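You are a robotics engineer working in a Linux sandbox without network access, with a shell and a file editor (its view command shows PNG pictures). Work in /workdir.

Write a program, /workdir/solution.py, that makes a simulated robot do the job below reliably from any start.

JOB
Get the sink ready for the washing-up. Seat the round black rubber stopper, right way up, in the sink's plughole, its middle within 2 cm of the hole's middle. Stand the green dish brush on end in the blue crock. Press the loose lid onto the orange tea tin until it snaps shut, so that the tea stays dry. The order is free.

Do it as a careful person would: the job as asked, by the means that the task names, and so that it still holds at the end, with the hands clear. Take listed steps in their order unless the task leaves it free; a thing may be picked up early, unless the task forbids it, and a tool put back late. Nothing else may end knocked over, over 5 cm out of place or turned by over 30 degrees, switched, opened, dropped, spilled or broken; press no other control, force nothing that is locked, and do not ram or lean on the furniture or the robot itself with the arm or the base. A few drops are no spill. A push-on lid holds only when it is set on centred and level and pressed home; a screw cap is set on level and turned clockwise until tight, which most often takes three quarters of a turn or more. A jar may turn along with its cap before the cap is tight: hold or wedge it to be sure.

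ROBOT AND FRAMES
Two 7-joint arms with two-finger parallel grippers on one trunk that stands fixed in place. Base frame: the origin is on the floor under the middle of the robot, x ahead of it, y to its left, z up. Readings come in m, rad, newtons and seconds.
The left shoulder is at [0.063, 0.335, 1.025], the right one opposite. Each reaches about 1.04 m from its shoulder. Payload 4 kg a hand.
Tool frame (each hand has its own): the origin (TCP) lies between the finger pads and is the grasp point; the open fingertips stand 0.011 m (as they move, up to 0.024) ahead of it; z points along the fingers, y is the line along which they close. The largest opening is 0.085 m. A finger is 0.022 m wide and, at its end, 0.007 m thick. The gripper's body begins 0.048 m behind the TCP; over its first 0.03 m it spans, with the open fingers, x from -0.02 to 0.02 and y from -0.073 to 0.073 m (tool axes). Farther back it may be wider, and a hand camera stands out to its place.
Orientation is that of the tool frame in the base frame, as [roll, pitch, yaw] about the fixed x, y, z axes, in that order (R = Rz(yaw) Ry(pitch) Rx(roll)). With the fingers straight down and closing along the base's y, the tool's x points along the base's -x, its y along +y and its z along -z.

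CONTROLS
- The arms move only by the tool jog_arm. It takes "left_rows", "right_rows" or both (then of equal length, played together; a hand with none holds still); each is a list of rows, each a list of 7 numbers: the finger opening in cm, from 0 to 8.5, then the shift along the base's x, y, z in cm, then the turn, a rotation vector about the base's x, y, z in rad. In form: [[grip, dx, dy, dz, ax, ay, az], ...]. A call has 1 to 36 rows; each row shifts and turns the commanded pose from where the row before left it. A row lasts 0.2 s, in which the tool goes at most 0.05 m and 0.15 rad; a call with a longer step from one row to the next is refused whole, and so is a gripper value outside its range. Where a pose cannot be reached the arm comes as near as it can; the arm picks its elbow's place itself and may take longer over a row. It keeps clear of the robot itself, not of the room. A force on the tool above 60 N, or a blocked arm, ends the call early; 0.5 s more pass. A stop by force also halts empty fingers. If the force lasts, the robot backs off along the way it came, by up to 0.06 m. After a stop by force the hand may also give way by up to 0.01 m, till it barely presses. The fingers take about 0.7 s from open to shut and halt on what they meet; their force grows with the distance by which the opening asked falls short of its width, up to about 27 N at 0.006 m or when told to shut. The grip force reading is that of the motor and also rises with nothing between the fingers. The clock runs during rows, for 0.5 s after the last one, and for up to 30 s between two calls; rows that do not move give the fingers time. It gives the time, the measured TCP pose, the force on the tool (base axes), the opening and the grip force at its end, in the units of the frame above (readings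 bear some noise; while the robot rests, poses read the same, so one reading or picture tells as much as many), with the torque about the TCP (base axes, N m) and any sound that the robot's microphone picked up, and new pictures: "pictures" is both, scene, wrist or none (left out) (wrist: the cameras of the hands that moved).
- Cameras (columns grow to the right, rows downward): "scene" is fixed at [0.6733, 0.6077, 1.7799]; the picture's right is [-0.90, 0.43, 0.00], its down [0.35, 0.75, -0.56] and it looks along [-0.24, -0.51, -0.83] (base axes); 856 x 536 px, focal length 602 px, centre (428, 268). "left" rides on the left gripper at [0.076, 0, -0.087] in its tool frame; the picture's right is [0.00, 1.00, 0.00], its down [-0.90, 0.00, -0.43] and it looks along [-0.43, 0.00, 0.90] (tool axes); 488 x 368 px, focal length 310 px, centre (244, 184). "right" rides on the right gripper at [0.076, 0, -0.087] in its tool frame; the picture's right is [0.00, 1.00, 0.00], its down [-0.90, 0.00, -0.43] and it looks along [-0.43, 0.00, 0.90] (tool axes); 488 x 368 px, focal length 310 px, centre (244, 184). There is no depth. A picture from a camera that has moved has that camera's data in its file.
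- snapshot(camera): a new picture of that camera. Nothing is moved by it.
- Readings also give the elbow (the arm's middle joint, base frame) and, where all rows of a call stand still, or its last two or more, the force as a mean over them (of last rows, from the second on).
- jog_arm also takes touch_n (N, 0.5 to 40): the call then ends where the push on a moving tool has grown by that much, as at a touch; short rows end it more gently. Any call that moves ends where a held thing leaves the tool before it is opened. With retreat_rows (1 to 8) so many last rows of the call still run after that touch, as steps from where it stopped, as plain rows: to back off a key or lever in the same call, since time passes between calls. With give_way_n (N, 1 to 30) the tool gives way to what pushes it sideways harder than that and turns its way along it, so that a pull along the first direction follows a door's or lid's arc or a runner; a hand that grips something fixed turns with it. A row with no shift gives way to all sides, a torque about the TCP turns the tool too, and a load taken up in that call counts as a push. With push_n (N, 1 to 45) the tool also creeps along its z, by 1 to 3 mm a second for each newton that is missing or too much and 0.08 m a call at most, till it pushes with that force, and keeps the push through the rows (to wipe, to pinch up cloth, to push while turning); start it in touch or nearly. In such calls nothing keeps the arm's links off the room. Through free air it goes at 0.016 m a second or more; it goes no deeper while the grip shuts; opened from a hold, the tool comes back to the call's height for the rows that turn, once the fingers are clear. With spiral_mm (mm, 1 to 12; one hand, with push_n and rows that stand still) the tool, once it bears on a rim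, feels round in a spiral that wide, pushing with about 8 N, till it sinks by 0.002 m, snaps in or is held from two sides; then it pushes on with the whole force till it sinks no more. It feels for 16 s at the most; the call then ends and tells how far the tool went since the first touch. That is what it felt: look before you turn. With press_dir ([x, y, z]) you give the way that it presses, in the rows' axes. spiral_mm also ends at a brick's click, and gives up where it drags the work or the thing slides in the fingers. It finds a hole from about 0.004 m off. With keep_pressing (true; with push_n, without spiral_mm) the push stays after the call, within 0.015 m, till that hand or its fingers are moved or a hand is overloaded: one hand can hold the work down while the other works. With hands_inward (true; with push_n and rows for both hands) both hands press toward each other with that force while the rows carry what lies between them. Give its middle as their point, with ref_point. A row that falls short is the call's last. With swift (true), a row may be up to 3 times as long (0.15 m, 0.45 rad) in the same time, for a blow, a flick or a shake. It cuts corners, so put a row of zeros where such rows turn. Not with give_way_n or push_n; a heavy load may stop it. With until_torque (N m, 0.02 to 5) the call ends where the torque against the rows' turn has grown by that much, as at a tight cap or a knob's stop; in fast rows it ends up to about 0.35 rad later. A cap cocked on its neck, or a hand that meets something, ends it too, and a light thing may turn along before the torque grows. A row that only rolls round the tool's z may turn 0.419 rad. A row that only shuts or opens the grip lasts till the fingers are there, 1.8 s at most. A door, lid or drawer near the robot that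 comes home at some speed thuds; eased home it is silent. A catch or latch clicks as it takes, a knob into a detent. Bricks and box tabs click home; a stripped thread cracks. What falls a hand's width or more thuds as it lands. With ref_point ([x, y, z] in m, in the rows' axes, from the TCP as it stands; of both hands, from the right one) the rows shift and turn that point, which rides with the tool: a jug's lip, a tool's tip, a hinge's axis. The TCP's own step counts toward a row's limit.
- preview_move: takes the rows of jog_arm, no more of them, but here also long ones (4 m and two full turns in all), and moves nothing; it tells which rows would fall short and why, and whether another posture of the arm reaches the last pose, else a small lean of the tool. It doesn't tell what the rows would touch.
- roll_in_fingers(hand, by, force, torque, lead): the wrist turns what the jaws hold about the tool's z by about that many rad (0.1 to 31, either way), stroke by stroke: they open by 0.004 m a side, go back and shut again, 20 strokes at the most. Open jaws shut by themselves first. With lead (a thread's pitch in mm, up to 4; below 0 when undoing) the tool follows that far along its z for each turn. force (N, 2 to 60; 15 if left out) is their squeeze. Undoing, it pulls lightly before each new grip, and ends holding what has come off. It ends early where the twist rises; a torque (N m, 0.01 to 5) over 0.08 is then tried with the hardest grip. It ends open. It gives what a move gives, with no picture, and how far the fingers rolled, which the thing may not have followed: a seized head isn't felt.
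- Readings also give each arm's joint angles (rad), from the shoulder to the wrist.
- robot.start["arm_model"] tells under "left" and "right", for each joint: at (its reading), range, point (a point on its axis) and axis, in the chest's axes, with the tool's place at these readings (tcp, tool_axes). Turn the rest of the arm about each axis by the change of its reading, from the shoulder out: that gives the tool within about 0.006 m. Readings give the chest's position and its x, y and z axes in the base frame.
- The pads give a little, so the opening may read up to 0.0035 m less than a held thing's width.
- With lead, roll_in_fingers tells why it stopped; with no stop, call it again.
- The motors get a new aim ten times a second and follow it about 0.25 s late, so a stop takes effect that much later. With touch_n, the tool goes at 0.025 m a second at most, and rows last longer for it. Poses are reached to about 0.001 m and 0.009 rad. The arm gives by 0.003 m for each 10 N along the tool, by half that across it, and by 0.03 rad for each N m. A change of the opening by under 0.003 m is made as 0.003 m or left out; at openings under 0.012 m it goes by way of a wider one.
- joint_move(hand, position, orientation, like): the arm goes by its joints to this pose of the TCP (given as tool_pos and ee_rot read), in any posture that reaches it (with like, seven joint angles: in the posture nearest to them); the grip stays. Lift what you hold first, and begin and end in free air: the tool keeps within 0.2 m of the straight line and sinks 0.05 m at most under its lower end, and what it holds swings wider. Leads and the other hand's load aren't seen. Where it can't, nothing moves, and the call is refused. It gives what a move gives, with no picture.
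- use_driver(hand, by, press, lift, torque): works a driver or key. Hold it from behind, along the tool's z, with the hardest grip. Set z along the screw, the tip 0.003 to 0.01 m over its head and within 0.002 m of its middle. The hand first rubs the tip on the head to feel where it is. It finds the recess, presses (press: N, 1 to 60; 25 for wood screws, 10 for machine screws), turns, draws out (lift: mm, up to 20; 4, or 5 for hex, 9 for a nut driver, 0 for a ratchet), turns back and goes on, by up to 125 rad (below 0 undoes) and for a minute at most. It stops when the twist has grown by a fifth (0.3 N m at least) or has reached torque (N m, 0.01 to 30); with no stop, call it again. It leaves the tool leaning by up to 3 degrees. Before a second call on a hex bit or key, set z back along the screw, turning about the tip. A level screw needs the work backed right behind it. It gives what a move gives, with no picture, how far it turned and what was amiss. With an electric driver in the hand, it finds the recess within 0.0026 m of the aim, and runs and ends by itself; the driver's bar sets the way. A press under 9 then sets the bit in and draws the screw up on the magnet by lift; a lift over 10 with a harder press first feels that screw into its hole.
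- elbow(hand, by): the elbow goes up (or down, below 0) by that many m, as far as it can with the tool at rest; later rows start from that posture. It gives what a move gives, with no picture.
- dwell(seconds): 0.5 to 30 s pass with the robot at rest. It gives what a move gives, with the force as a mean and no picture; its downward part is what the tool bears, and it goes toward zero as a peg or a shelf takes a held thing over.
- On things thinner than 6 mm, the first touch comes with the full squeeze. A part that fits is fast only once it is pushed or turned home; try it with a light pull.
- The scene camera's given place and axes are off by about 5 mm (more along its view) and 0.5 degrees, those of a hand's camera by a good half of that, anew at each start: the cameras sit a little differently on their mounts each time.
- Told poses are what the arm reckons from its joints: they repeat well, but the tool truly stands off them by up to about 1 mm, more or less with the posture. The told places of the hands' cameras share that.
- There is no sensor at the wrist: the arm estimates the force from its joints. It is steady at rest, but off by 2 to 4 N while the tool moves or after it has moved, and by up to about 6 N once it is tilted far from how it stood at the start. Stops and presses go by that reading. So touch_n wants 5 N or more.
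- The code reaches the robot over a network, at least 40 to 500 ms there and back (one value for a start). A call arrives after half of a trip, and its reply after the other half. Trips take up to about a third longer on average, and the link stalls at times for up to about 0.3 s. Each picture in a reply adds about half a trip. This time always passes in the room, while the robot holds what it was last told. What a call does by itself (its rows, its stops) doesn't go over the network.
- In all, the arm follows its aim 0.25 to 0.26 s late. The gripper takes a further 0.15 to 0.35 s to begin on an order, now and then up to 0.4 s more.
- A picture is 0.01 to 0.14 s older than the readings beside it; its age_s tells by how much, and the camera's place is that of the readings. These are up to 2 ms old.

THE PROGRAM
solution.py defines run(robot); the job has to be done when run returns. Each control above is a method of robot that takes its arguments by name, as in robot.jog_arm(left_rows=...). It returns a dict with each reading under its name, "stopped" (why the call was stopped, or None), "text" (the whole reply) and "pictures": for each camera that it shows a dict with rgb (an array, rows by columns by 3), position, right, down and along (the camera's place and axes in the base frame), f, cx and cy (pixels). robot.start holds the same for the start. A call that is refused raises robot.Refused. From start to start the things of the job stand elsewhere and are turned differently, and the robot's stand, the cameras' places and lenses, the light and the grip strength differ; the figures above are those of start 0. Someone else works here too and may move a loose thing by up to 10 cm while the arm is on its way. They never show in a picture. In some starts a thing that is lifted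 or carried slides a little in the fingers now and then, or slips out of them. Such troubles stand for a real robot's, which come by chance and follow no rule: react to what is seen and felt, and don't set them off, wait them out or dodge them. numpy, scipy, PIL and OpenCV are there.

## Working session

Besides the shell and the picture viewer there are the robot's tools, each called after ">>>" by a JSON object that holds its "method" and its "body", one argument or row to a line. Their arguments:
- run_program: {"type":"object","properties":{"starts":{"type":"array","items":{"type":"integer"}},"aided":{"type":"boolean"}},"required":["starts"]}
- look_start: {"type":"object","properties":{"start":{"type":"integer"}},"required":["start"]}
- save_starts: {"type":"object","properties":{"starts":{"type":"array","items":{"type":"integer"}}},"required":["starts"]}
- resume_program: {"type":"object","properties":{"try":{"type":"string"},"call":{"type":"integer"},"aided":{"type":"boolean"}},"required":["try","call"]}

Start 0 reads:
time_s: 0.0
left_tool_pos: [0.3362, 0.1687, 1.1829]
left_ee_rot: [-3.141, 0.0, -3.142]
left_contact_force: [0.0, 0.0, 0.0]
left_moment: [0.0, 0.0, 0.0]
left_width: 0.0852
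left_gripper_force: 0.0
left_joint angles: [0.541, 0.021, 0.017, 1.4, 0.0, 1.721, 2.618]
left_elbow: [0.071, 0.33, 1.445]
right_tool_pos: [0.3554, -0.1232, 1.1828]
right_ee_rot: [3.141, 0.0, -3.142]
right_contact_force: [0.0, 0.0, 0.0]
right_moment: [0.0, 0.0, 0.0]
right_width: 0.0852
right_gripper_force: 0.1
right_joint angles: [0.583, 0.12, -0.028, 1.292, 0.003, 1.73, 2.531]
right_elbow: [0.105, -0.3069, 1.4429]
chest position: [0.0003, 0.0001, 1.0248]
chest axes: [[1.0, 0.0, 0.0], [0.0, 1.0, 0.0], [0.0, 0.0, 1.0]]
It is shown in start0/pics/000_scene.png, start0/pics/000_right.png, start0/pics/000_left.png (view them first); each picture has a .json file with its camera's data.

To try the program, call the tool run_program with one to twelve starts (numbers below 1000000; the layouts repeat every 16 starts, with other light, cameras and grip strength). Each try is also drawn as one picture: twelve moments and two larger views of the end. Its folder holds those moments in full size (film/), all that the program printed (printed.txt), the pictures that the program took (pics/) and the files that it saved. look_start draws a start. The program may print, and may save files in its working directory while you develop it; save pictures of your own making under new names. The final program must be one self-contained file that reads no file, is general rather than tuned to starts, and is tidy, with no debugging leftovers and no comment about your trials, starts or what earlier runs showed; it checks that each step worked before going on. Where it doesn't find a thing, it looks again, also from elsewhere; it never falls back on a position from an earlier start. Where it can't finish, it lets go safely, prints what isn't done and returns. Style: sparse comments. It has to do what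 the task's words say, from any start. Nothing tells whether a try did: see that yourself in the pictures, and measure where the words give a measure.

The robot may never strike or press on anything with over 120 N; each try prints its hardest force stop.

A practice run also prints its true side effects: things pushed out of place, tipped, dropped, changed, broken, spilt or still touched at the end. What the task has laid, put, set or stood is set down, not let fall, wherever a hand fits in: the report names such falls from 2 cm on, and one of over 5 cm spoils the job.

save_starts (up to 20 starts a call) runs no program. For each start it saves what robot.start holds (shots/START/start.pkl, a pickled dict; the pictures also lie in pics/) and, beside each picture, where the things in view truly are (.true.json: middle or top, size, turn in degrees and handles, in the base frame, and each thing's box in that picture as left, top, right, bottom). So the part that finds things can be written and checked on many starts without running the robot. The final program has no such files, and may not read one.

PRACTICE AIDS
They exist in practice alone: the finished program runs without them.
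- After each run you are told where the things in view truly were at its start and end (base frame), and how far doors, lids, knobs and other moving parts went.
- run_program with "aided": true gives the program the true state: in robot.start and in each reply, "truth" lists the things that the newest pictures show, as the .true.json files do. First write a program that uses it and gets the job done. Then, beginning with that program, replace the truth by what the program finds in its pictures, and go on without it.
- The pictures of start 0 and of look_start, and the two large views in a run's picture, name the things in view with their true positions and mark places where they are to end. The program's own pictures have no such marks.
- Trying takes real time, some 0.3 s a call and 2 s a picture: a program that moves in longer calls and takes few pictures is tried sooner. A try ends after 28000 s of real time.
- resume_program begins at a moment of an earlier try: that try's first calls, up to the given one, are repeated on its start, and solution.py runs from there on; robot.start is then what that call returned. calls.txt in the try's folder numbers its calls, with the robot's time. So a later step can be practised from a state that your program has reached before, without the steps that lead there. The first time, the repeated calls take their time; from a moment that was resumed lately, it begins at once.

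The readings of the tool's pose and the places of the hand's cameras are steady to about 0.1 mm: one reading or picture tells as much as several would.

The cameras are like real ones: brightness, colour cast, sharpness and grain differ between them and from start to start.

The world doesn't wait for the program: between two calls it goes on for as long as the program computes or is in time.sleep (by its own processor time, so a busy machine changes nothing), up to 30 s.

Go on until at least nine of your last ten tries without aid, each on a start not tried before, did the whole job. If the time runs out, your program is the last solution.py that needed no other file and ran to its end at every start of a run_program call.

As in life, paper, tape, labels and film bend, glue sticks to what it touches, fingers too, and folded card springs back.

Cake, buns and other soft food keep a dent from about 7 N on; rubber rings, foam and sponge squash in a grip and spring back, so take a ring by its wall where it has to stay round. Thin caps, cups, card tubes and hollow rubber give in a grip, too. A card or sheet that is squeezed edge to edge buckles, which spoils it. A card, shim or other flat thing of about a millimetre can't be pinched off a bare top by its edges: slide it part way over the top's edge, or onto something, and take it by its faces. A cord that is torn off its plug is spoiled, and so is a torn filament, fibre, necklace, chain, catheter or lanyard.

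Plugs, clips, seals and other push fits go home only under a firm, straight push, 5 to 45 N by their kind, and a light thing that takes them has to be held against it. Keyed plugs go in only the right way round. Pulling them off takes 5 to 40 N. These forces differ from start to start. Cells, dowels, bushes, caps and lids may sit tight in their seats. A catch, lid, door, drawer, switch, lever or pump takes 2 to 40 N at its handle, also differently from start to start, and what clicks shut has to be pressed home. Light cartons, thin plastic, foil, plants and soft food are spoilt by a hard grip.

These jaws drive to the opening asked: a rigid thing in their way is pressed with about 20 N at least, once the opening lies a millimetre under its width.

```bash
cd /workdir; ls -laR . | head -60; cat start0/pics/*.json; nproc; free -g; python3 -c "import sys,cv2,numpy,scipy;print(sys.version,cv2.__version__,numpy.__version__,scipy.__version__)"; pip list 2>/dev/null
```

```text
.:
total 16
drwxr-xr-x  4 agent agent 4096 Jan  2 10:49 .
drwxr-xr-x 22 root  root  4096 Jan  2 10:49 ..
drwxr-xr-x  2 agent agent 4096 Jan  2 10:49 pics
drwxr-xr-x  3 agent agent 4096 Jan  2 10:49 start0

./pics:
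total 8
drwxr-xr-x 2 agent agent 4096 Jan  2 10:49 .
drwxr-xr-x 4 agent agent 4096 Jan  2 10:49 ..

./start0:
total 12
drwxr-xr-x 3 agent agent 4096 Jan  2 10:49 .
drwxr-xr-x 4 agent agent 4096 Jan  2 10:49 ..
drwxr-xr-x 2 agent agent 4096 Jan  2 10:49 pics

./start0/pics:
total 1244
drwxr-xr-x 2 agent agent   4096 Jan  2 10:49 .
drwxr-xr-x 3 agent agent   4096 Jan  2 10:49 ..
-rw-r--r-- 1 agent agent    194 Jan  1  1970 000_left.json
-rw-r--r-- 1 agent agent 236119 Jan  1  1970 000_left.png
-rw-r--r-- 1 agent agent    192 Jan  1  1970 000_right.json
-rw-r--r-- 1 agent agent 266152 Jan  1  1970 000_right.png
-rw-r--r-- 1 agent agent    197 Jan  1  1970 000_scene.json
-rw-r--r-- 1 agent agent 749061 Jan  1  1970 000_scene.png
{"position": [0.2605, 0.1679, 1.2697], "right": [-0.001, 1.0, 0.0009], "down": [0.9029, 0.0006, 0.4299], "along": [0.4299, 0.0012, -0.9029], "f": 309.5, "cx": 244.0, "cy": 184.0, "age_s": 0.026}{"position": [0.2787, -0.1237, 1.2696], "right": [-0.0005, 1.0, 0.0008], "down": [0.9029, 0.0001, 0.43], "along": [0.43, 0.0009, -0.9029], "f": 309.5, "cx": 244.0, "cy": 184.0, "age_s": 0.036}{"position": [0.6733, 0.6077, 1.7799], "right": [-0.9046, 0.4263, 0.0], "down": [0.352, 0.7469, -0.5641], "along": [-0.2405, -0.5103, -0.8257], "f": 601.9, "cx": 428.0, "cy": 268.0, "age_s": 0.048}2
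               total        used        free      shared  buff/cache   available
Mem:               3           0           3           0           0           3
Swap:              0           0           0
3.13.15 (main, Aug  5 2026, 12:25:43) [GCC 15.3.0] 4.12.0 2.3.5 1.16.1
```

View /workdir/start0/pics/000_scene.png

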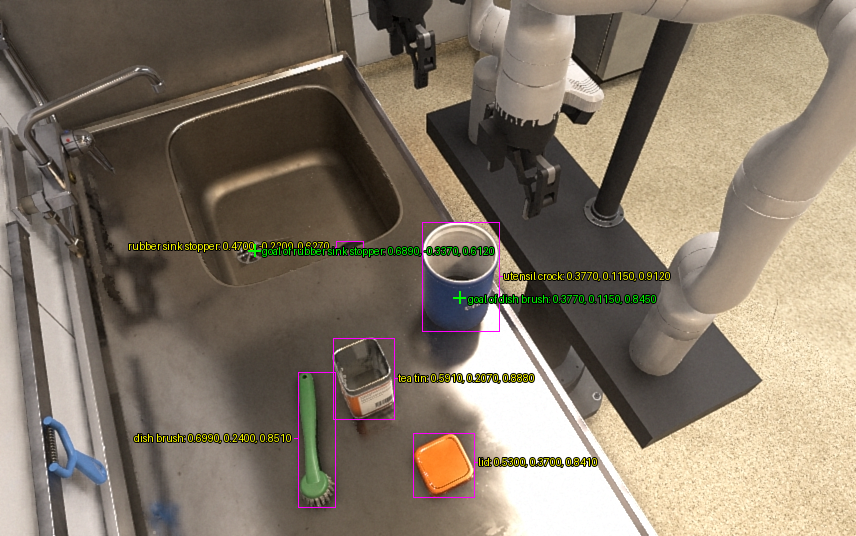

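View /workdir/start0/pics/000_left.png

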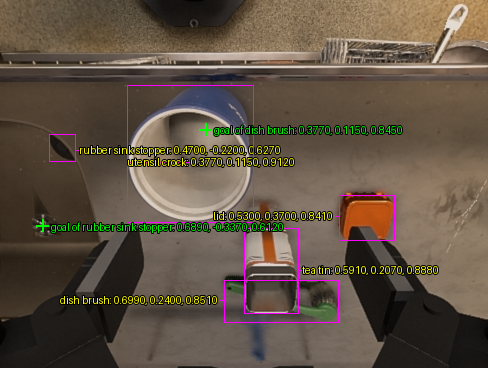

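View /workdir/start0/pics/000_right.png

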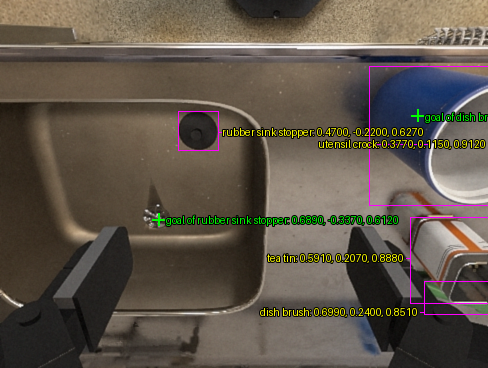

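>>> {"method": "save_starts", "body": {
  "starts": [0,1,2,3,4,5,6,7,8,9,10,11,12,13,14,15]
}}

```text
shots/0: start.pkl, pics/000_scene.true.json, pics/000_right.true.json, pics/000_left.true.json
shots/1: start.pkl, pics/000_scene.true.json, pics/000_right.true.json, pics/000_left.true.json
shots/2: start.pkl, pics/000_scene.true.json, pics/000_right.true.json, pics/000_left.true.json
shots/3: start.pkl, pics/000_scene.true.json, pics/000_right.true.json, pics/000_left.true.json
shots/4: start.pkl, pics/000_scene.true.json, pics/000_right.true.json, pics/000_left.true.json
shots/5: start.pkl, pics/000_scene.true.json, pics/000_right.true.json, pics/000_left.true.json
shots/6: start.pkl, pics/000_scene.true.json, pics/000_right.true.json, pics/000_left.true.json
shots/7: start.pkl, pics/000_scene.true.json, pics/000_right.true.json, pics/000_left.true.json
shots/8: start.pkl, pics/000_scene.true.json, pics/000_right.true.json, pics/000_left.true.json
shots/9: start.pkl, pics/000_scene.true.json, pics/000_right.true.json, pics/000_left.true.json
shots/10: start.pkl, pics/000_scene.true.json, pics/000_right.true.json, pics/000_left.true.json
shots/11: start.pkl, pics/000_scene.true.json, pics/000_right.true.json, pics/000_left.true.json
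shots/12: start.pkl, pics/000_scene.true.json, pics/000_right.true.json, pics/000_left.true.json
shots/13: start.pkl, pics/000_scene.true.json, pics/000_right.true.json, pics/000_left.true.json
shots/14: start.pkl, pics/000_scene.true.json, pics/000_right.true.json, pics/000_left.true.json
shots/15: start.pkl, pics/000_scene.true.json, pics/000_right.true.json, pics/000_left.true.json
```

```bash
cd /workdir; ls shots/0 shots/0/pics; cat shots/0/pics/000_scene.true.json; echo; python3 -c "
import pickle
s=pickle.load(open('shots/0/start.pkl','rb'))
for k,v in s.items():
    if k=='pictures':
        for c,p in v.items(): print(c,{a:(b if a!='rgb' else b.shape) for a,b in p.items()})
    else: print(k,v)
"
```

```text
shots/0:
pics
start.pkl

shots/0/pics:
000_left.json
000_left.png
000_left.true.json
000_right.json
000_right.png
000_right.true.json
000_scene.json
000_scene.png
000_scene.true.json
{"time_s": 0.0, "things": [{"name": "rubber sink stopper", "centre": [0.47, -0.22, 0.627], "size": [0.086, 0.086, 0.032], "yaw": -90.0, "tilt": 0, "foot_top_z": [0.611, 0.643], "box": [336, 241, 363, 254]}, {"name": "sink's plughole", "top": [0.689, -0.337, 0.612], "size": [0.1, 0.1], "yaw": -90.0}, {"name": "dish brush", "centre": [0.699, 0.24, 0.851], "size": [0.22, 0.05, 0.039], "yaw": 76.0, "tilt": 0, "foot_top_z": [0.832, 0.871], "handles": [[0.686, 0.184, 0.845]], "box": [298, 372, 335, 507]}, {"name": "utensil crock", "centre": [0.377, 0.115, 0.912], "size": [0.125, 0.122, 0.16], "yaw": -161.0, "tilt": 0, "foot_top_z": [0.832, 0.992], "box": [422, 222, 499, 331]}, {"name": "tea tin", "centre": [0.591, 0.207, 0.888], "size": [0.074, 0.074, 0.113], "yaw": 90.0, "tilt": 0, "foot_top_z": [0.832, 0.945], "box": [333, 338, 394, 419]}, {"name": "lid", "centre": [0.53, 0.37, 0.841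], "size": [0.082, 0.082, 0.018], "yaw": -90.0, "tilt": 0, "foot_top_z": [0.832, 0.85], "box": [413, 433, 474, 497]}]}
stopped None
text time_s: 0.0
left_tool_pos: [0.3362, 0.1687, 1.1829]
left_ee_rot: [-3.141, 0.0, -3.142]
left_contact_force: [0.0, 0.0, 0.0]
left_moment: [0.0, 0.0, 0.0]
left_width: 0.0852
left_gripper_force: 0.0
left_joint angles: [0.541, 0.021, 0.017, 1.4, 0.0, 1.721, 2.618]
left_elbow: [0.071, 0.33, 1.445]
right_tool_pos: [0.3554, -0.1232, 1.1828]
right_ee_rot: [3.141, 0.0, -3.142]
right_contact_force: [0.0, 0.0, 0.0]
right_moment: [0.0, 0.0, 0.0]
right_width: 0.0852
right_gripper_force: 0.1
right_joint angles: [0.583, 0.12, -0.028, 1.292, 0.003, 1.73, 2.531]
right_elbow: [0.105, -0.3069, 1.4429]
chest position: [0.0003, 0.0001, 1.0248]
chest axes: [[1.0, 0.0, 0.0], [0.0, 1.0, 0.0], [0.0, 0.0, 1.0]]
time_s 0.0
left_tool_pos [0.3362, 0.1687, 1.1829]
left_ee_rot [-3.141, 0.0, -3.142]
left_contact_force [0.0, 0.0, 0.0]
left_moment [0.0, 0.0, 0.0]
left_width 0.0852
left_gripper_force 0.0
left_joint angles [0.541, 0.021, 0.017, 1.4, 0.0, 1.721, 2.618]
left_elbow [0.071, 0.33, 1.445]
right_tool_pos [0.3554, -0.1232, 1.1828]
right_ee_rot [3.141, 0.0, -3.142]
right_contact_force [0.0, 0.0, 0.0]
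right_moment [0.0, 0.0, 0.0]
right_width 0.0852
right_gripper_force 0.1
right_joint angles [0.583, 0.12, -0.028, 1.292, 0.003, 1.73, 2.531]
right_elbow [0.105, -0.3069, 1.4429]
chest position [0.0003, 0.0001, 1.0248]
chest axes [[1.0, 0.0, 0.0], [0.0, 1.0, 0.0], [0.0, 0.0, 1.0]]
scene {'position': array([0.6733, 0.6077, 1.7799]), 'right': array([-0.9046,  0.4263,  0.    ]), 'down': array([ 0.352 ,  0.7469, -0.5641]), 'along': array([-0.2405, -0.5103, -0.8257]), 'f': 601.9, 'cx': 428.0, 'cy': 268.0, 'age_s': 0.048, 'rgb': (536, 856, 3)}
right {'position': array([ 0.2787, -0.1237,  1.2696]), 'right': array([-5.e-04,  1.e+00,  8.e-04]), 'down': array([9.029e-01, 1.000e-04, 4.300e-01]), 'along': array([ 4.300e-01,  9.000e-04, -9.029e-01]), 'f': 309.5, 'cx': 244.0, 'cy': 184.0, 'age_s': 0.036, 'rgb': (368, 488, 3)}
left {'position': array([0.2605, 0.1679, 1.2697]), 'right': array([-1.e-03,  1.e+00,  9.e-04]), 'down': array([9.029e-01, 6.000e-04, 4.299e-01]), 'along': array([ 0.4299,  0.0012, -0.9029]), 'f': 309.5, 'cx': 244.0, 'cy': 184.0, 'age_s': 0.026, 'rgb': (368, 488, 3)}
arm_model {'left': {'at': [0.54035, 0.02129, 0.01693, 1.39975, -0.00052, 1.72107, 2.61782], 'range': [[-3.05433, 3.05433], [-2.19911, 2.19911], [-3.05433, 3.05433], [0.03491, 2.53073], [-3.05433, 3.05433], [-2.04204, 2.04204], [-3.05433, 3.05433]], 'point': [[0.06, 0.33, -0.1284], [0.0628, 0.3346, 0.0], [0.0699, 0.3378, 0.2103], [0.0705, 0.3299, 0.4207], [0.2458, 0.2214, 0.4518], [0.3365, 0.1689, 0.4676], [0.3363, 0.1687, 0.3001]], 'axis': [[0.0, 0.0, -1.0], [0.5145, 0.8575, 0.0], [0.0182, -0.0109, 0.9998], [0.4999, 0.8661, 0.0004], [0.8563, -0.4944, 0.1492], [0.5, 0.866, -0.0001], [-0.0006, 0.0002, -1.0]], 'slides': [False, False, False, False, False, False, False], 'tcp': [0.3362, 0.1688, 0.1581], 'tool_axes':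 [[-1.0, -0.0002, 0.0006], [-0.0002, 1.0, 0.0002], [-0.0006, 0.0002, -1.0]]}, 'right': {'at': [0.58311, 0.12025, -0.02793, 1.29137, 0.00314, 1.73032, 2.5309], 'range': [[-3.05433, 3.05433], [-2.19911, 2.19911], [-3.05433, 3.05433], [0.03491, 2.53073], [-3.05433, 3.05433], [-2.04204, 2.04204], [-3.05433, 3.05433]], 'point': [[0.06, -0.33, -0.1284], [0.063, -0.3345, 0.0], [0.0875, -0.3259, 0.2089], [0.1049, -0.3068, 0.4177], [0.2699, -0.1836, 0.4508], [0.3555, -0.1235, 0.4676], [0.3554, -0.1234, 0.3002]], 'axis': [[0.0, 0.0, 1.0], [-0.5507, 0.8347, 0.0], [-0.1001, -0.0661, -0.9928], [-0.5736, 0.8191, 0.0034], [-0.8091, -0.5659, -0.1586], [-0.5732, 0.8194, 0.0003], [0.0004, -0.0001, 1.0]], 'slides': [False, False, False, False, False, False, False], 'tcp': [0.3553, -0.1234, 0.1581], 'tool_axes': [[-1.0, 0.0002, 0.0004], [0.0002, 1.0, 0.0001], [-0.0004, 0.0001, -1.0]]}}
```

```bash
cd /workdir; mkdir -p dev view; cat > dev/truth.py <<'E'
import json,pickle,glob,os
def truth(s):
    d={}
    for c in('scene','left','right'):
        for t in json.load(open(f'/workdir/shots/{s}/pics/000_{c}.true.json'))['things']:
            d.setdefault(t['name'],t)
    return d
def start(s): return pickle.load(open(f'/workdir/shots/{s}/start.pkl','rb'))
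if __name__=='__main__':
    for s in range(16):
        print('---',s, start(s)['scene']['position'], start(s)['left_tool_pos'], start(s)['right_tool_pos'],start(s)['chest position'])
        for n,t in truth(s).items():
            print('  ',n,{k:v for k,v in t.items() if k not in('name','box')})
E
python3 dev/truth.py
python3 -c "
import cv2,numpy as np
for g in range(4):
    ims=[cv2.imread(f'shots/{s}/pics/000_scene.png') for s in range(4*g,4*g+4)]
    cv2.imwrite(f'view/sc{g}.png',np.vstack([np.hstack(ims[:2]),np.hstack(ims[2:])]))
"
```

```text
Traceback (most recent call last):
  File "/workdir/dev/truth.py", line 11, in <module>
    print('---',s, start(s)['scene']['position'], start(s)['left_tool_pos'], start(s)['right_tool_pos'],start(s)['chest position'])
                   ~~~~~~~~^^^^^^^^^
KeyError: 'scene'
```

View /workdir/view/sc0.png

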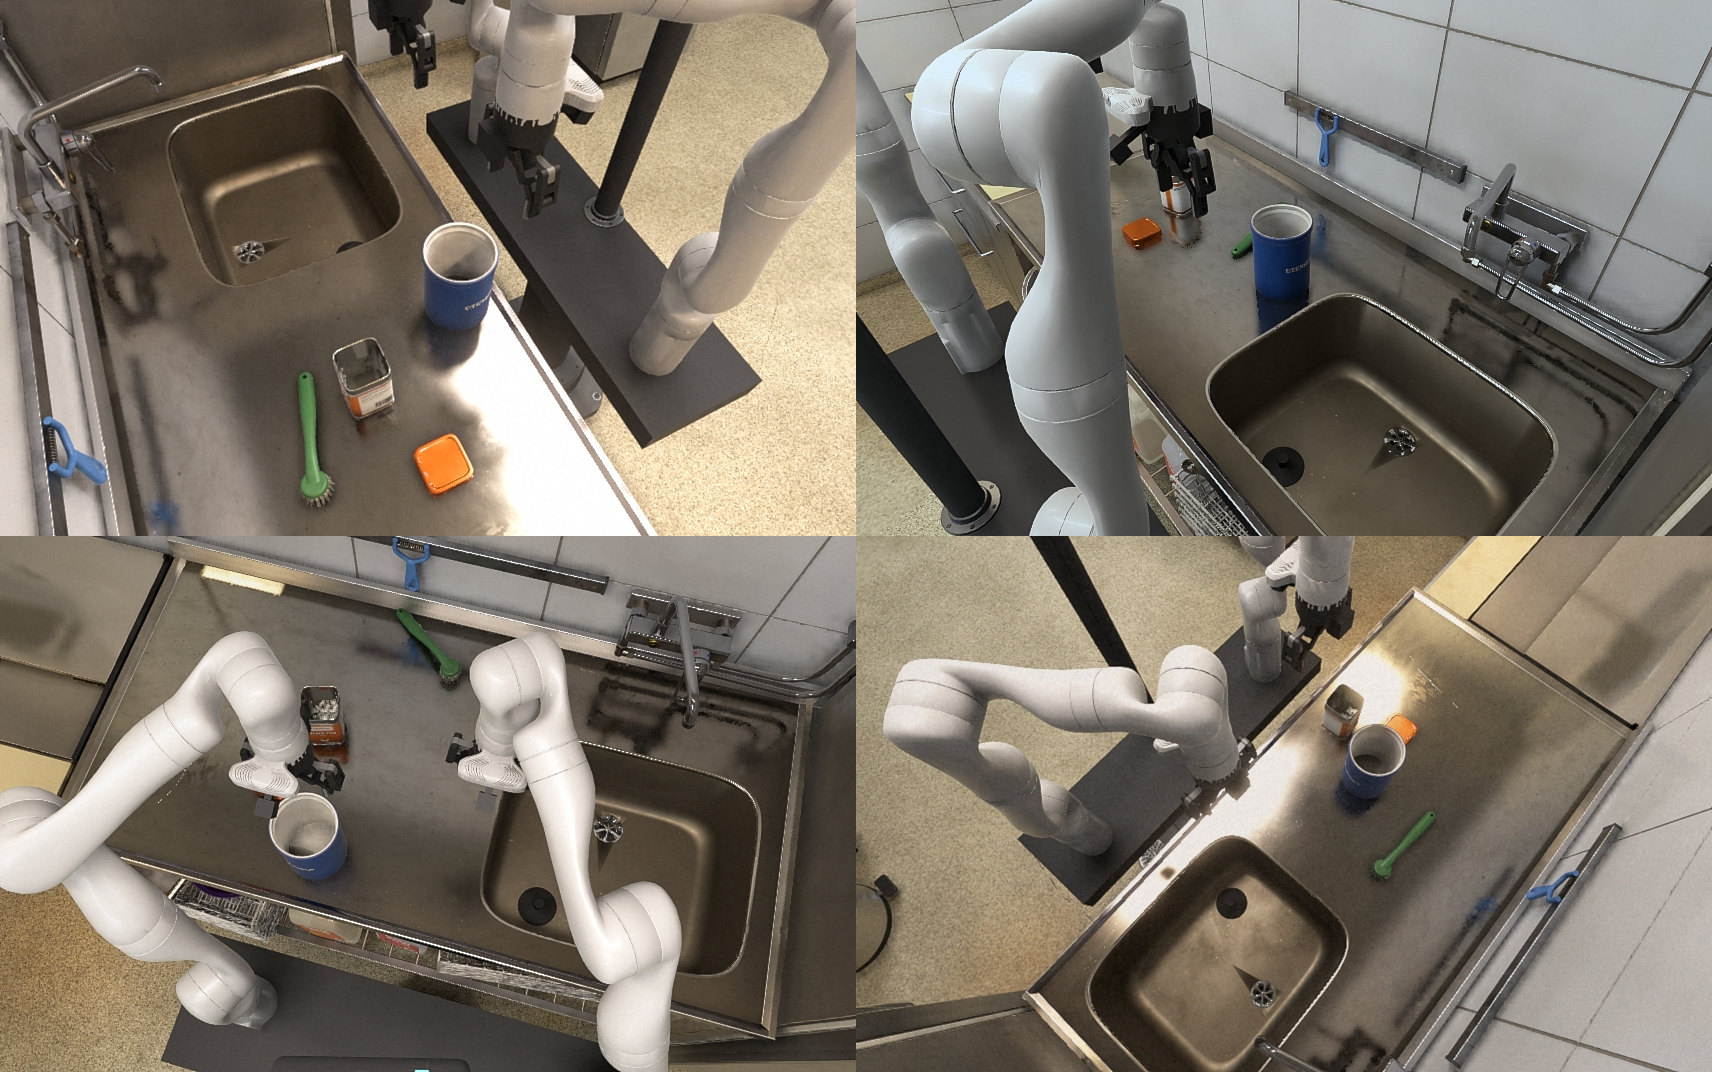

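```bash
cd /workdir; sed -i "s/start(s)\['scene'\]\['position'\]/start(s)['pictures']['scene']['position']/" dev/truth.py; python3 dev/truth.py
python3 -c "
import cv2,numpy as np
for g in range(2):
  for c in ('left','right'):
    ims=[cv2.imread(f'shots/{s}/pics/000_{c}.png') for s in range(8*g,8*g+8)]
    cv2.imwrite(f'view/{c}{g}.png',np.vstack([np.hstack(ims[:4]),np.hstack(ims[4:])]))
"
```

```text
--- 0 [0.6733 0.6077 1.7799] [0.3362, 0.1687, 1.1829] [0.3554, -0.1232, 1.1828] [0.0003, 0.0001, 1.0248]
   rubber sink stopper {'centre': [0.47, -0.22, 0.627], 'size': [0.086, 0.086, 0.032], 'yaw': -90.0, 'tilt': 0, 'foot_top_z': [0.611, 0.643]}
   sink's plughole {'top': [0.689, -0.337, 0.612], 'size': [0.1, 0.1], 'yaw': -90.0}
   dish brush {'centre': [0.699, 0.24, 0.851], 'size': [0.22, 0.05, 0.039], 'yaw': 76.0, 'tilt': 0, 'foot_top_z': [0.832, 0.871], 'handles': [[0.686, 0.184, 0.845]]}
   utensil crock {'centre': [0.377, 0.115, 0.912], 'size': [0.125, 0.122, 0.16], 'yaw': -161.0, 'tilt': 0, 'foot_top_z': [0.832, 0.992]}
   tea tin {'centre': [0.591, 0.207, 0.888], 'size': [0.074, 0.074, 0.113], 'yaw': 90.0, 'tilt': 0, 'foot_top_z': [0.832, 0.945]}
   lid {'centre': [0.53, 0.37, 0.841], 'size': [0.082, 0.082, 0.018], 'yaw': -90.0, 'tilt': 0, 'foot_top_z': [0.832, 0.85]}
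--- 1 [ 0.0509 -0.6567  1.5926] [0.3712, 0.2711, 1.183] [0.3718, -0.0575, 1.1834] [-0.0, -0.0002, 1.0248]
   rubber sink stopper {'centre': [0.42, -0.22, 0.627], 'size': [0.086, 0.086, 0.032], 'yaw': -90.0, 'tilt': 0, 'foot_top_z': [0.611, 0.643]}
   sink's plughole {'top': [0.639, -0.337, 0.612], 'size': [0.1, 0.1], 'yaw': -90.0}
   dish brush {'centre': [0.702, 0.18, 0.851], 'size': [0.22, 0.05, 0.039], 'yaw': 13.0, 'tilt': 0, 'foot_top_z': [0.832, 0.871], 'handles': [[0.646, 0.166, 0.845]]}
   utensil crock {'centre': [0.619, 0.011, 0.912], 'size': [0.125, 0.122, 0.16], 'yaw': 1.0, 'tilt': 0, 'foot_top_z': [0.832, 0.992]}
   tea tin {'centre': [0.619, 0.414, 0.888], 'size': [0.074, 0.074, 0.113], 'yaw': 104.0, 'tilt': 0, 'foot_top_z': [0.832, 0.945]}
   lid {'centre': [0.48, 0.37, 0.841], 'size': [0.082, 0.082, 0.018], 'yaw': -90.0, 'tilt': 0, 'foot_top_z': [0.832, 0.85]}
--- 2 [ 0.0333 -0.0352  2.2166] [0.3744, 0.2676, 1.1832] [0.4596, -0.0148, 1.1837] [0.0002, -0.0, 1.0248]
   rubber sink stopper {'centre': [0.42, -0.17, 0.627], 'size': [0.086, 0.086, 0.032], 'yaw': -90.0, 'tilt': 0, 'foot_top_z': [0.611, 0.643]}
   sink's plughole {'top': [0.639, -0.287, 0.612], 'size': [0.1, 0.1], 'yaw': -90.0}
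   dish brush {'centre': [0.857, 0.199, 0.851], 'size': [0.22, 0.05, 0.039], 'yaw': -130.0, 'tilt': 0, 'foot_top_z': [0.832, 0.871], 'handles': [[0.893, 0.244, 0.845]]}
   utensil crock {'centre': [0.361, 0.287, 0.912], 'size': [0.125, 0.122, 0.16], 'yaw': -100.0, 'tilt': 0, 'foot_top_z': [0.832, 0.992]}
   tea tin {'centre': [0.616, 0.35, 0.888], 'size': [0.074, 0.074, 0.113], 'yaw': -74.0, 'tilt': 0, 'foot_top_z': [0.832, 0.945]}
   lid {'centre': [0.48, 0.42, 0.841], 'size': [0.082, 0.082, 0.018], 'yaw': -90.0, 'tilt': 0, 'foot_top_z': [0.832, 0.85]}
   tap spout {'centre': [0.783, -0.27, 1.132], 'handles': [[0.76, -0.275, 1.147]], 'moves': 'turns', 'axis': [0.0, 0.0, 1.0], 'pivot': [0.884, -0.239, 1.075], 'now': 0.0, 'shut_open': [0.0, -50.0]}
--- 3 [ 0.6137 -0.2293  1.9611] [0.3253, 0.1894, 1.2411] [0.3647, -0.0928, 1.1825] [-0.0001, 0.0002, 1.0248]
   rubber sink stopper {'centre': [0.42, -0.22, 0.627], 'size': [0.086, 0.086, 0.032], 'yaw': -90.0, 'tilt': 0, 'foot_top_z': [0.611, 0.643]}
   sink's plughole {'top': [0.639, -0.337, 0.612], 'size': [0.1, 0.1], 'yaw': -90.0}
   dish brush {'centre': [0.668, 0.142, 0.851], 'size': [0.22, 0.05, 0.039], 'yaw': -94.0, 'tilt': 0, 'foot_top_z': [0.832, 0.871], 'handles': [[0.671, 0.199, 0.845]]}
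   utensil crock {'centre': [0.491, 0.224, 0.912], 'size': [0.125, 0.122, 0.16], 'yaw': -25.0, 'tilt': 0, 'foot_top_z': [0.832, 0.992]}
   tea tin {'centre': [0.352, 0.295, 0.888], 'size': [0.074, 0.074, 0.113], 'yaw': 92.0, 'tilt': 0, 'foot_top_z': [0.832, 0.945]}
--- 4 [0.1551 0.5161 1.6783] [0.3928, 0.2395, 1.1833] [0.3619, -0.1007, 1.1834] [0.0001, 0.0001, 1.0249]
   rubber sink stopper {'centre': [0.42, -0.27, 0.627], 'size': [0.086, 0.086, 0.032], 'yaw': -90.0, 'tilt': 0, 'foot_top_z': [0.611, 0.643]}
   sink's plughole {'top': [0.639, -0.387, 0.612], 'size': [0.1, 0.1], 'yaw': -90.0}
   dish brush {'centre': [0.805, 0.132, 0.851], 'size': [0.22, 0.05, 0.039], 'yaw': -136.0, 'tilt': 0, 'foot_top_z': [0.832, 0.871], 'handles': [[0.846, 0.173, 0.845]]}
   utensil crock {'centre': [0.513, -0.001, 0.912], 'size': [0.125, 0.122, 0.16], 'yaw': 73.0, 'tilt': 0, 'foot_top_z': [0.832, 0.992]}
   tea tin {'centre': [0.591, 0.218, 0.888], 'size': [0.074, 0.074, 0.113], 'yaw': -148.0, 'tilt': 0, 'foot_top_z': [0.832, 0.945]}
   lid {'centre': [0.48, 0.32, 0.841], 'size': [0.082, 0.082, 0.018], 'yaw': -90.0, 'tilt': 0, 'foot_top_z': [0.832, 0.85]}
--- 5 [0.6007 0.2057 1.9299] [0.3354, 0.1704, 1.1828] [0.3458, -0.1491, 1.1829] [0.0002, 0.0, 1.0247]
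   rubber sink stopper {'centre': [0.42, -0.27, 0.627], 'size': [0.086, 0.086, 0.032], 'yaw': -90.0, 'tilt': 0, 'foot_top_z': [0.611, 0.643]}
   sink's plughole {'top': [0.639, -0.387, 0.612], 'size': [0.1, 0.1], 'yaw': -90.0}
   dish brush {'centre': [0.806, 0.125, 0.851], 'size': [0.22, 0.05, 0.039], 'yaw': -151.0, 'tilt': 0, 'foot_top_z': [0.832, 0.871], 'handles': [[0.856, 0.153, 0.845]]}
   utensil crock {'centre': [0.352, -0.003, 0.912], 'size': [0.125, 0.122, 0.16], 'yaw': 94.0, 'tilt': 0, 'foot_top_z': [0.832, 0.992]}
   tea tin {'centre': [0.424, 0.148, 0.888], 'size': [0.074, 0.074, 0.113], 'yaw': 85.0, 'tilt': 0, 'foot_top_z': [0.832, 0.945]}
   lid {'centre': [0.48, 0.32, 0.841], 'size': [0.082, 0.082, 0.018], 'yaw': -90.0, 'tilt': 0, 'foot_top_z': [0.832, 0.85]}
--- 6 [ 0.4803 -0.1786  1.9718] [0.397, 0.2326, 1.1835] [0.3704, -0.0657, 1.1834] [-0.0001, -0.0, 1.0247]
   rubber sink stopper {'centre': [0.42, -0.22, 0.627], 'size': [0.086, 0.086, 0.032], 'yaw': -90.0, 'tilt': 0, 'foot_top_z': [0.611, 0.643]}
   sink's plughole {'top': [0.639, -0.337, 0.612], 'size': [0.1, 0.1], 'yaw': -90.0}
   dish brush {'centre': [0.711, 0.132, 0.851], 'size': [0.22, 0.05, 0.039], 'yaw': -42.0, 'tilt': 0, 'foot_top_z': [0.832, 0.871], 'handles': [[0.667, 0.17, 0.845]]}
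   utensil crock {'centre': [0.333, 0.201, 0.912], 'size': [0.125, 0.122, 0.16], 'yaw': 124.0, 'tilt': 0, 'foot_top_z': [0.832, 0.992]}
   tea tin {'centre': [0.621, 0.308, 0.888], 'size': [0.074, 0.074, 0.113], 'yaw': 161.0, 'tilt': 0, 'foot_top_z': [0.832, 0.945]}
   lid {'centre': [0.48, 0.37, 0.841], 'size': [0.082, 0.082, 0.018], 'yaw': -90.0, 'tilt': 0, 'foot_top_z': [0.832, 0.85]}
--- 7 [0.8114 0.4988 1.7462] [0.3308, 0.1791, 1.1832] [0.358, -0.1153, 1.1829] [0.0001, 0.0, 1.0248]
   rubber sink stopper {'centre': [0.42, -0.27, 0.627], 'size': [0.086, 0.086, 0.032], 'yaw': -90.0, 'tilt': 0, 'foot_top_z': [0.611, 0.643]}
   sink's plughole {'top': [0.639, -0.387, 0.612], 'size': [0.1, 0.1], 'yaw': -90.0}
   dish brush {'centre': [0.739, 0.231, 0.851], 'size': [0.22, 0.05, 0.039], 'yaw': 129.0, 'tilt': 0, 'foot_top_z': [0.832, 0.871], 'handles': [[0.776, 0.186, 0.845]]}
   utensil crock {'centre': [0.425, -0.034, 0.912], 'size': [0.125, 0.122, 0.16], 'yaw': -50.0, 'tilt': 0, 'foot_top_z': [0.832, 0.992]}
   tea tin {'centre': [0.642, 0.077, 0.888], 'size': [0.074, 0.074, 0.113], 'yaw': 86.0, 'tilt': 0, 'foot_top_z': [0.832, 0.945]}
   lid {'centre': [0.48, 0.32, 0.841], 'size': [0.082, 0.082, 0.018], 'yaw': -90.0, 'tilt': 0, 'foot_top_z': [0.832, 0.85]}
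--- 8 [0.4856 0.5568 1.7607] [0.3471, 0.1456, 1.2065] [0.3397, -0.1606, 1.1833] [0.0001, 0.0, 1.0248]
   rubber sink stopper {'centre': [0.42, -0.27, 0.627], 'size': [0.086, 0.086, 0.032], 'yaw': -90.0, 'tilt': 0, 'foot_top_z': [0.611, 0.643]}
   sink's plughole {'top': [0.639, -0.387, 0.612], 'size': [0.1, 0.1], 'yaw': -90.0}
   dish brush {'centre': [0.795, 0.223, 0.851], 'size': [0.22, 0.05, 0.039], 'yaw': -39.0, 'tilt': 0, 'foot_top_z': [0.832, 0.871], 'handles': [[0.75, 0.258, 0.845]]}
   utensil crock {'centre': [0.367, 0.005, 0.912], 'size': [0.125, 0.122, 0.16], 'yaw': -93.0, 'tilt': 0, 'foot_top_z': [0.832, 0.992]}
   tea tin {'centre': [0.35, 0.131, 0.888], 'size': [0.074, 0.074, 0.113], 'yaw': 96.0, 'tilt': 0, 'foot_top_z': [0.832, 0.945]}
   lid {'centre': [0.48, 0.32, 0.841], 'size': [0.082, 0.082, 0.018], 'yaw': -90.0, 'tilt': 0, 'foot_top_z': [0.832, 0.85]}
--- 9 [0.6021 0.3353 1.9162] [0.3865, 0.2494, 1.1828] [0.3743, -0.039, 1.2469] [-0.0001, -0.0002, 1.0249]
   rubber sink stopper {'centre': [0.42, -0.22, 0.627], 'size': [0.086, 0.086, 0.032], 'yaw': -90.0, 'tilt': 0, 'foot_top_z': [0.611, 0.643]}
   sink's plughole {'top': [0.639, -0.337, 0.612], 'size': [0.1, 0.1], 'yaw': -90.0}
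   dish brush {'centre': [0.688, 0.318, 0.851], 'size': [0.22, 0.05, 0.039], 'yaw': 166.0, 'tilt': 0, 'foot_top_z': [0.832, 0.871], 'handles': [[0.744, 0.305, 0.845]]}
   utensil crock {'centre': [0.502, 0.142, 0.912], 'size': [0.125, 0.122, 0.16], 'yaw': 48.0, 'tilt': 0, 'foot_top_z': [0.832, 0.992]}
   tea tin {'centre': [0.327, 0.313, 0.888], 'size': [0.074, 0.074, 0.113], 'yaw': 46.0, 'tilt': 0, 'foot_top_z': [0.832, 0.945]}
   lid {'centre': [0.48, 0.37, 0.841], 'size': [0.082, 0.082, 0.018], 'yaw': -90.0, 'tilt': 0, 'foot_top_z': [0.832, 0.85]}
--- 10 [0.0271 0.0032 1.5052] [0.3518, 0.1346, 1.1833] [0.3563, -0.1215, 1.183] [0.0, 0.0001, 1.0247]
   rubber sink stopper {'centre': [0.646, -0.278, 0.627], 'size': [0.086, 0.086, 0.032], 'yaw': -8.0, 'tilt': 0, 'foot_top_z': [0.611, 0.643]}
   sink's plughole {'top': [0.639, -0.387, 0.612], 'size': [0.1, 0.1], 'yaw': -90.0}
   dish brush {'centre': [0.765, 0.113, 0.851], 'size': [0.22, 0.05, 0.039], 'yaw': -102.0, 'tilt': 0, 'foot_top_z': [0.832, 0.871], 'handles': [[0.776, 0.169, 0.845]]}
   utensil crock {'centre': [0.365, -0.07, 0.912], 'size': [0.125, 0.122, 0.16], 'yaw': 142.0, 'tilt': 0, 'foot_top_z': [0.832, 0.992]}
   tea tin {'centre': [0.367, 0.218, 0.888], 'size': [0.074, 0.074, 0.113], 'yaw': -62.0, 'tilt': 0, 'foot_top_z': [0.832, 0.945]}
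   lid {'centre': [0.48, 0.32, 0.841], 'size': [0.082, 0.082, 0.018], 'yaw': -90.0, 'tilt': 0, 'foot_top_z': [0.832, 0.85]}
--- 11 [0.8288 0.5809 1.7976] [0.3061, 0.2184, 1.2428] [0.3691, -0.0748, 1.183] [-0.0001, -0.0001, 1.0251]
   rubber sink stopper {'centre': [0.47, -0.22, 0.627], 'size': [0.086, 0.086, 0.032], 'yaw': -90.0, 'tilt': 0, 'foot_top_z': [0.611, 0.643]}
   sink's plughole {'top': [0.689, -0.337, 0.612], 'size': [0.1, 0.1], 'yaw': -90.0}
   dish brush {'centre': [0.824, 0.264, 0.851], 'size': [0.22, 0.05, 0.039], 'yaw': 169.0, 'tilt': 0, 'foot_top_z': [0.832, 0.871], 'handles': [[0.881, 0.254, 0.845]]}
   utensil crock {'centre': [0.386, 0.147, 0.912], 'size': [0.125, 0.122, 0.16], 'yaw': 45.0, 'tilt': 0, 'foot_top_z': [0.832, 0.992]}
   tea tin {'centre': [0.673, 0.417, 0.888], 'size': [0.074, 0.074, 0.113], 'yaw': 170.0, 'tilt': 0, 'foot_top_z': [0.832, 0.945]}
--- 12 [0.0102 0.011  1.4851] [0.3553, 0.2917, 1.183] [0.3754, -0.0265, 1.2424] [0.0001, 0.0001, 1.0249]
   rubber sink stopper {'centre': [0.42, -0.22, 0.627], 'size': [0.086, 0.086, 0.032], 'yaw': -90.0, 'tilt': 0, 'foot_top_z': [0.611, 0.643]}
   sink's plughole {'top': [0.639, -0.337, 0.612], 'size': [0.1, 0.1], 'yaw': -90.0}
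   dish brush {'centre': [0.598, 0.19, 0.851], 'size': [0.22, 0.05, 0.039], 'yaw': 178.0, 'tilt': 0, 'foot_top_z': [0.832, 0.871], 'handles': [[0.656, 0.189, 0.845]]}
   utensil crock {'centre': [0.382, 0.196, 0.912], 'size': [0.125, 0.122, 0.16], 'yaw': -123.0, 'tilt': 0, 'foot_top_z': [0.832, 0.992]}
   tea tin {'centre': [0.359, 0.41, 0.888], 'size': [0.074, 0.074, 0.113], 'yaw': -128.0, 'tilt': 0, 'foot_top_z': [0.832, 0.945]}
   lid {'centre': [0.48, 0.37, 0.841], 'size': [0.082, 0.082, 0.018], 'yaw': -90.0, 'tilt': 0, 'foot_top_z': [0.832, 0.85]}
--- 13 [ 0.7798 -0.2329  1.9603] [0.3895, 0.2443, 1.183] [0.3634, -0.0974, 1.2084] [-0.0001, -0.0001, 1.0249]
   rubber sink stopper {'centre': [0.47, -0.27, 0.627], 'size': [0.086, 0.086, 0.032], 'yaw': -90.0, 'tilt': 0, 'foot_top_z': [0.611, 0.643]}
   sink's plughole {'top': [0.689, -0.387, 0.612], 'size': [0.1, 0.1], 'yaw': -90.0}
   dish brush {'centre': [0.782, 0.002, 0.851], 'size': [0.22, 0.05, 0.039], 'yaw': -100.0, 'tilt': 0, 'foot_top_z': [0.832, 0.871], 'handles': [[0.791, 0.059, 0.845]]}
   utensil crock {'centre': [0.425, 0.142, 0.912], 'size': [0.125, 0.122, 0.16], 'yaw': -66.0, 'tilt': 0, 'foot_top_z': [0.832, 0.992]}
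   tea tin {'centre': [0.65, 0.392, 0.888], 'size': [0.074, 0.074, 0.113], 'yaw': 98.0, 'tilt': 0, 'foot_top_z': [0.832, 0.945]}
   lid {'centre': [0.53, 0.32, 0.841], 'size': [0.082, 0.082, 0.018], 'yaw': -90.0, 'tilt': 0, 'foot_top_z': [0.832, 0.85]}
--- 14 [ 0.8277 -0.2185  2.2619] [0.3289, 0.1823, 1.1829] [0.3629, -0.0992, 1.1827] [0.0002, 0.0, 1.0248]
   rubber sink stopper {'centre': [0.42, -0.22, 0.627], 'size': [0.086, 0.086, 0.032], 'yaw': -90.0, 'tilt': 0, 'foot_top_z': [0.611, 0.643]}
   sink's plughole {'top': [0.639, -0.337, 0.612], 'size': [0.1, 0.1], 'yaw': -90.0}
   dish brush {'centre': [0.772, -0.037, 0.851], 'size': [0.22, 0.05, 0.039], 'yaw': 12.0, 'tilt': 0, 'foot_top_z': [0.832, 0.871], 'handles': [[0.716, -0.05, 0.845]]}
   utensil crock {'centre': [0.361, 0.148, 0.912], 'size': [0.125, 0.122, 0.16], 'yaw': 35.0, 'tilt': 0, 'foot_top_z': [0.832, 0.992]}
   tea tin {'centre': [0.318, 0.308, 0.888], 'size': [0.074, 0.074, 0.113], 'yaw': 23.0, 'tilt': 0, 'foot_top_z': [0.832, 0.945]}
   lid {'centre': [0.48, 0.37, 0.841], 'size': [0.082, 0.082, 0.018], 'yaw': -90.0, 'tilt': 0, 'foot_top_z': [0.832, 0.85]}
--- 15 [ 0.3146 -0.4441  2.2752] [0.3753, 0.3935, 1.1828] [0.4597, -0.0183, 1.1829] [-0.0001, -0.0001, 1.0248]
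   rubber sink stopper {'centre': [0.37, -0.17, 0.627], 'size': [0.086, 0.086, 0.032], 'yaw': -90.0, 'tilt': 0, 'foot_top_z': [0.611, 0.643]}
   sink's plughole {'top': [0.589, -0.287, 0.612], 'size': [0.1, 0.1], 'yaw': -90.0}
   dish brush {'centre': [0.555, 0.05, 0.851], 'size': [0.22, 0.05, 0.039], 'yaw': 88.0, 'tilt': 0, 'foot_top_z': [0.831, 0.871], 'handles': [[0.554, -0.008, 0.845]]}
   utensil crock {'centre': [0.396, 0.212, 0.912], 'size': [0.125, 0.122, 0.16], 'yaw': -159.0, 'tilt': 0, 'foot_top_z': [0.832, 0.992]}
   tea tin {'centre': [0.473, 0.525, 0.888], 'size': [0.074, 0.074, 0.113], 'yaw': -50.0, 'tilt': 0, 'foot_top_z': [0.832, 0.945]}
   lid {'centre': [0.43, 0.42, 0.841], 'size': [0.082, 0.082, 0.018], 'yaw': -90.0, 'tilt': 0, 'foot_top_z': [0.832, 0.85]}
   tap spout {'centre': [0.733, -0.27, 1.132], 'handles': [[0.71, -0.275, 1.147]], 'moves': 'turns', 'axis': [0.0, 0.0, 1.0], 'pivot': [0.834, -0.239, 1.075], 'now': 0.0, 'shut_open': [0.0, -50.0]}
```

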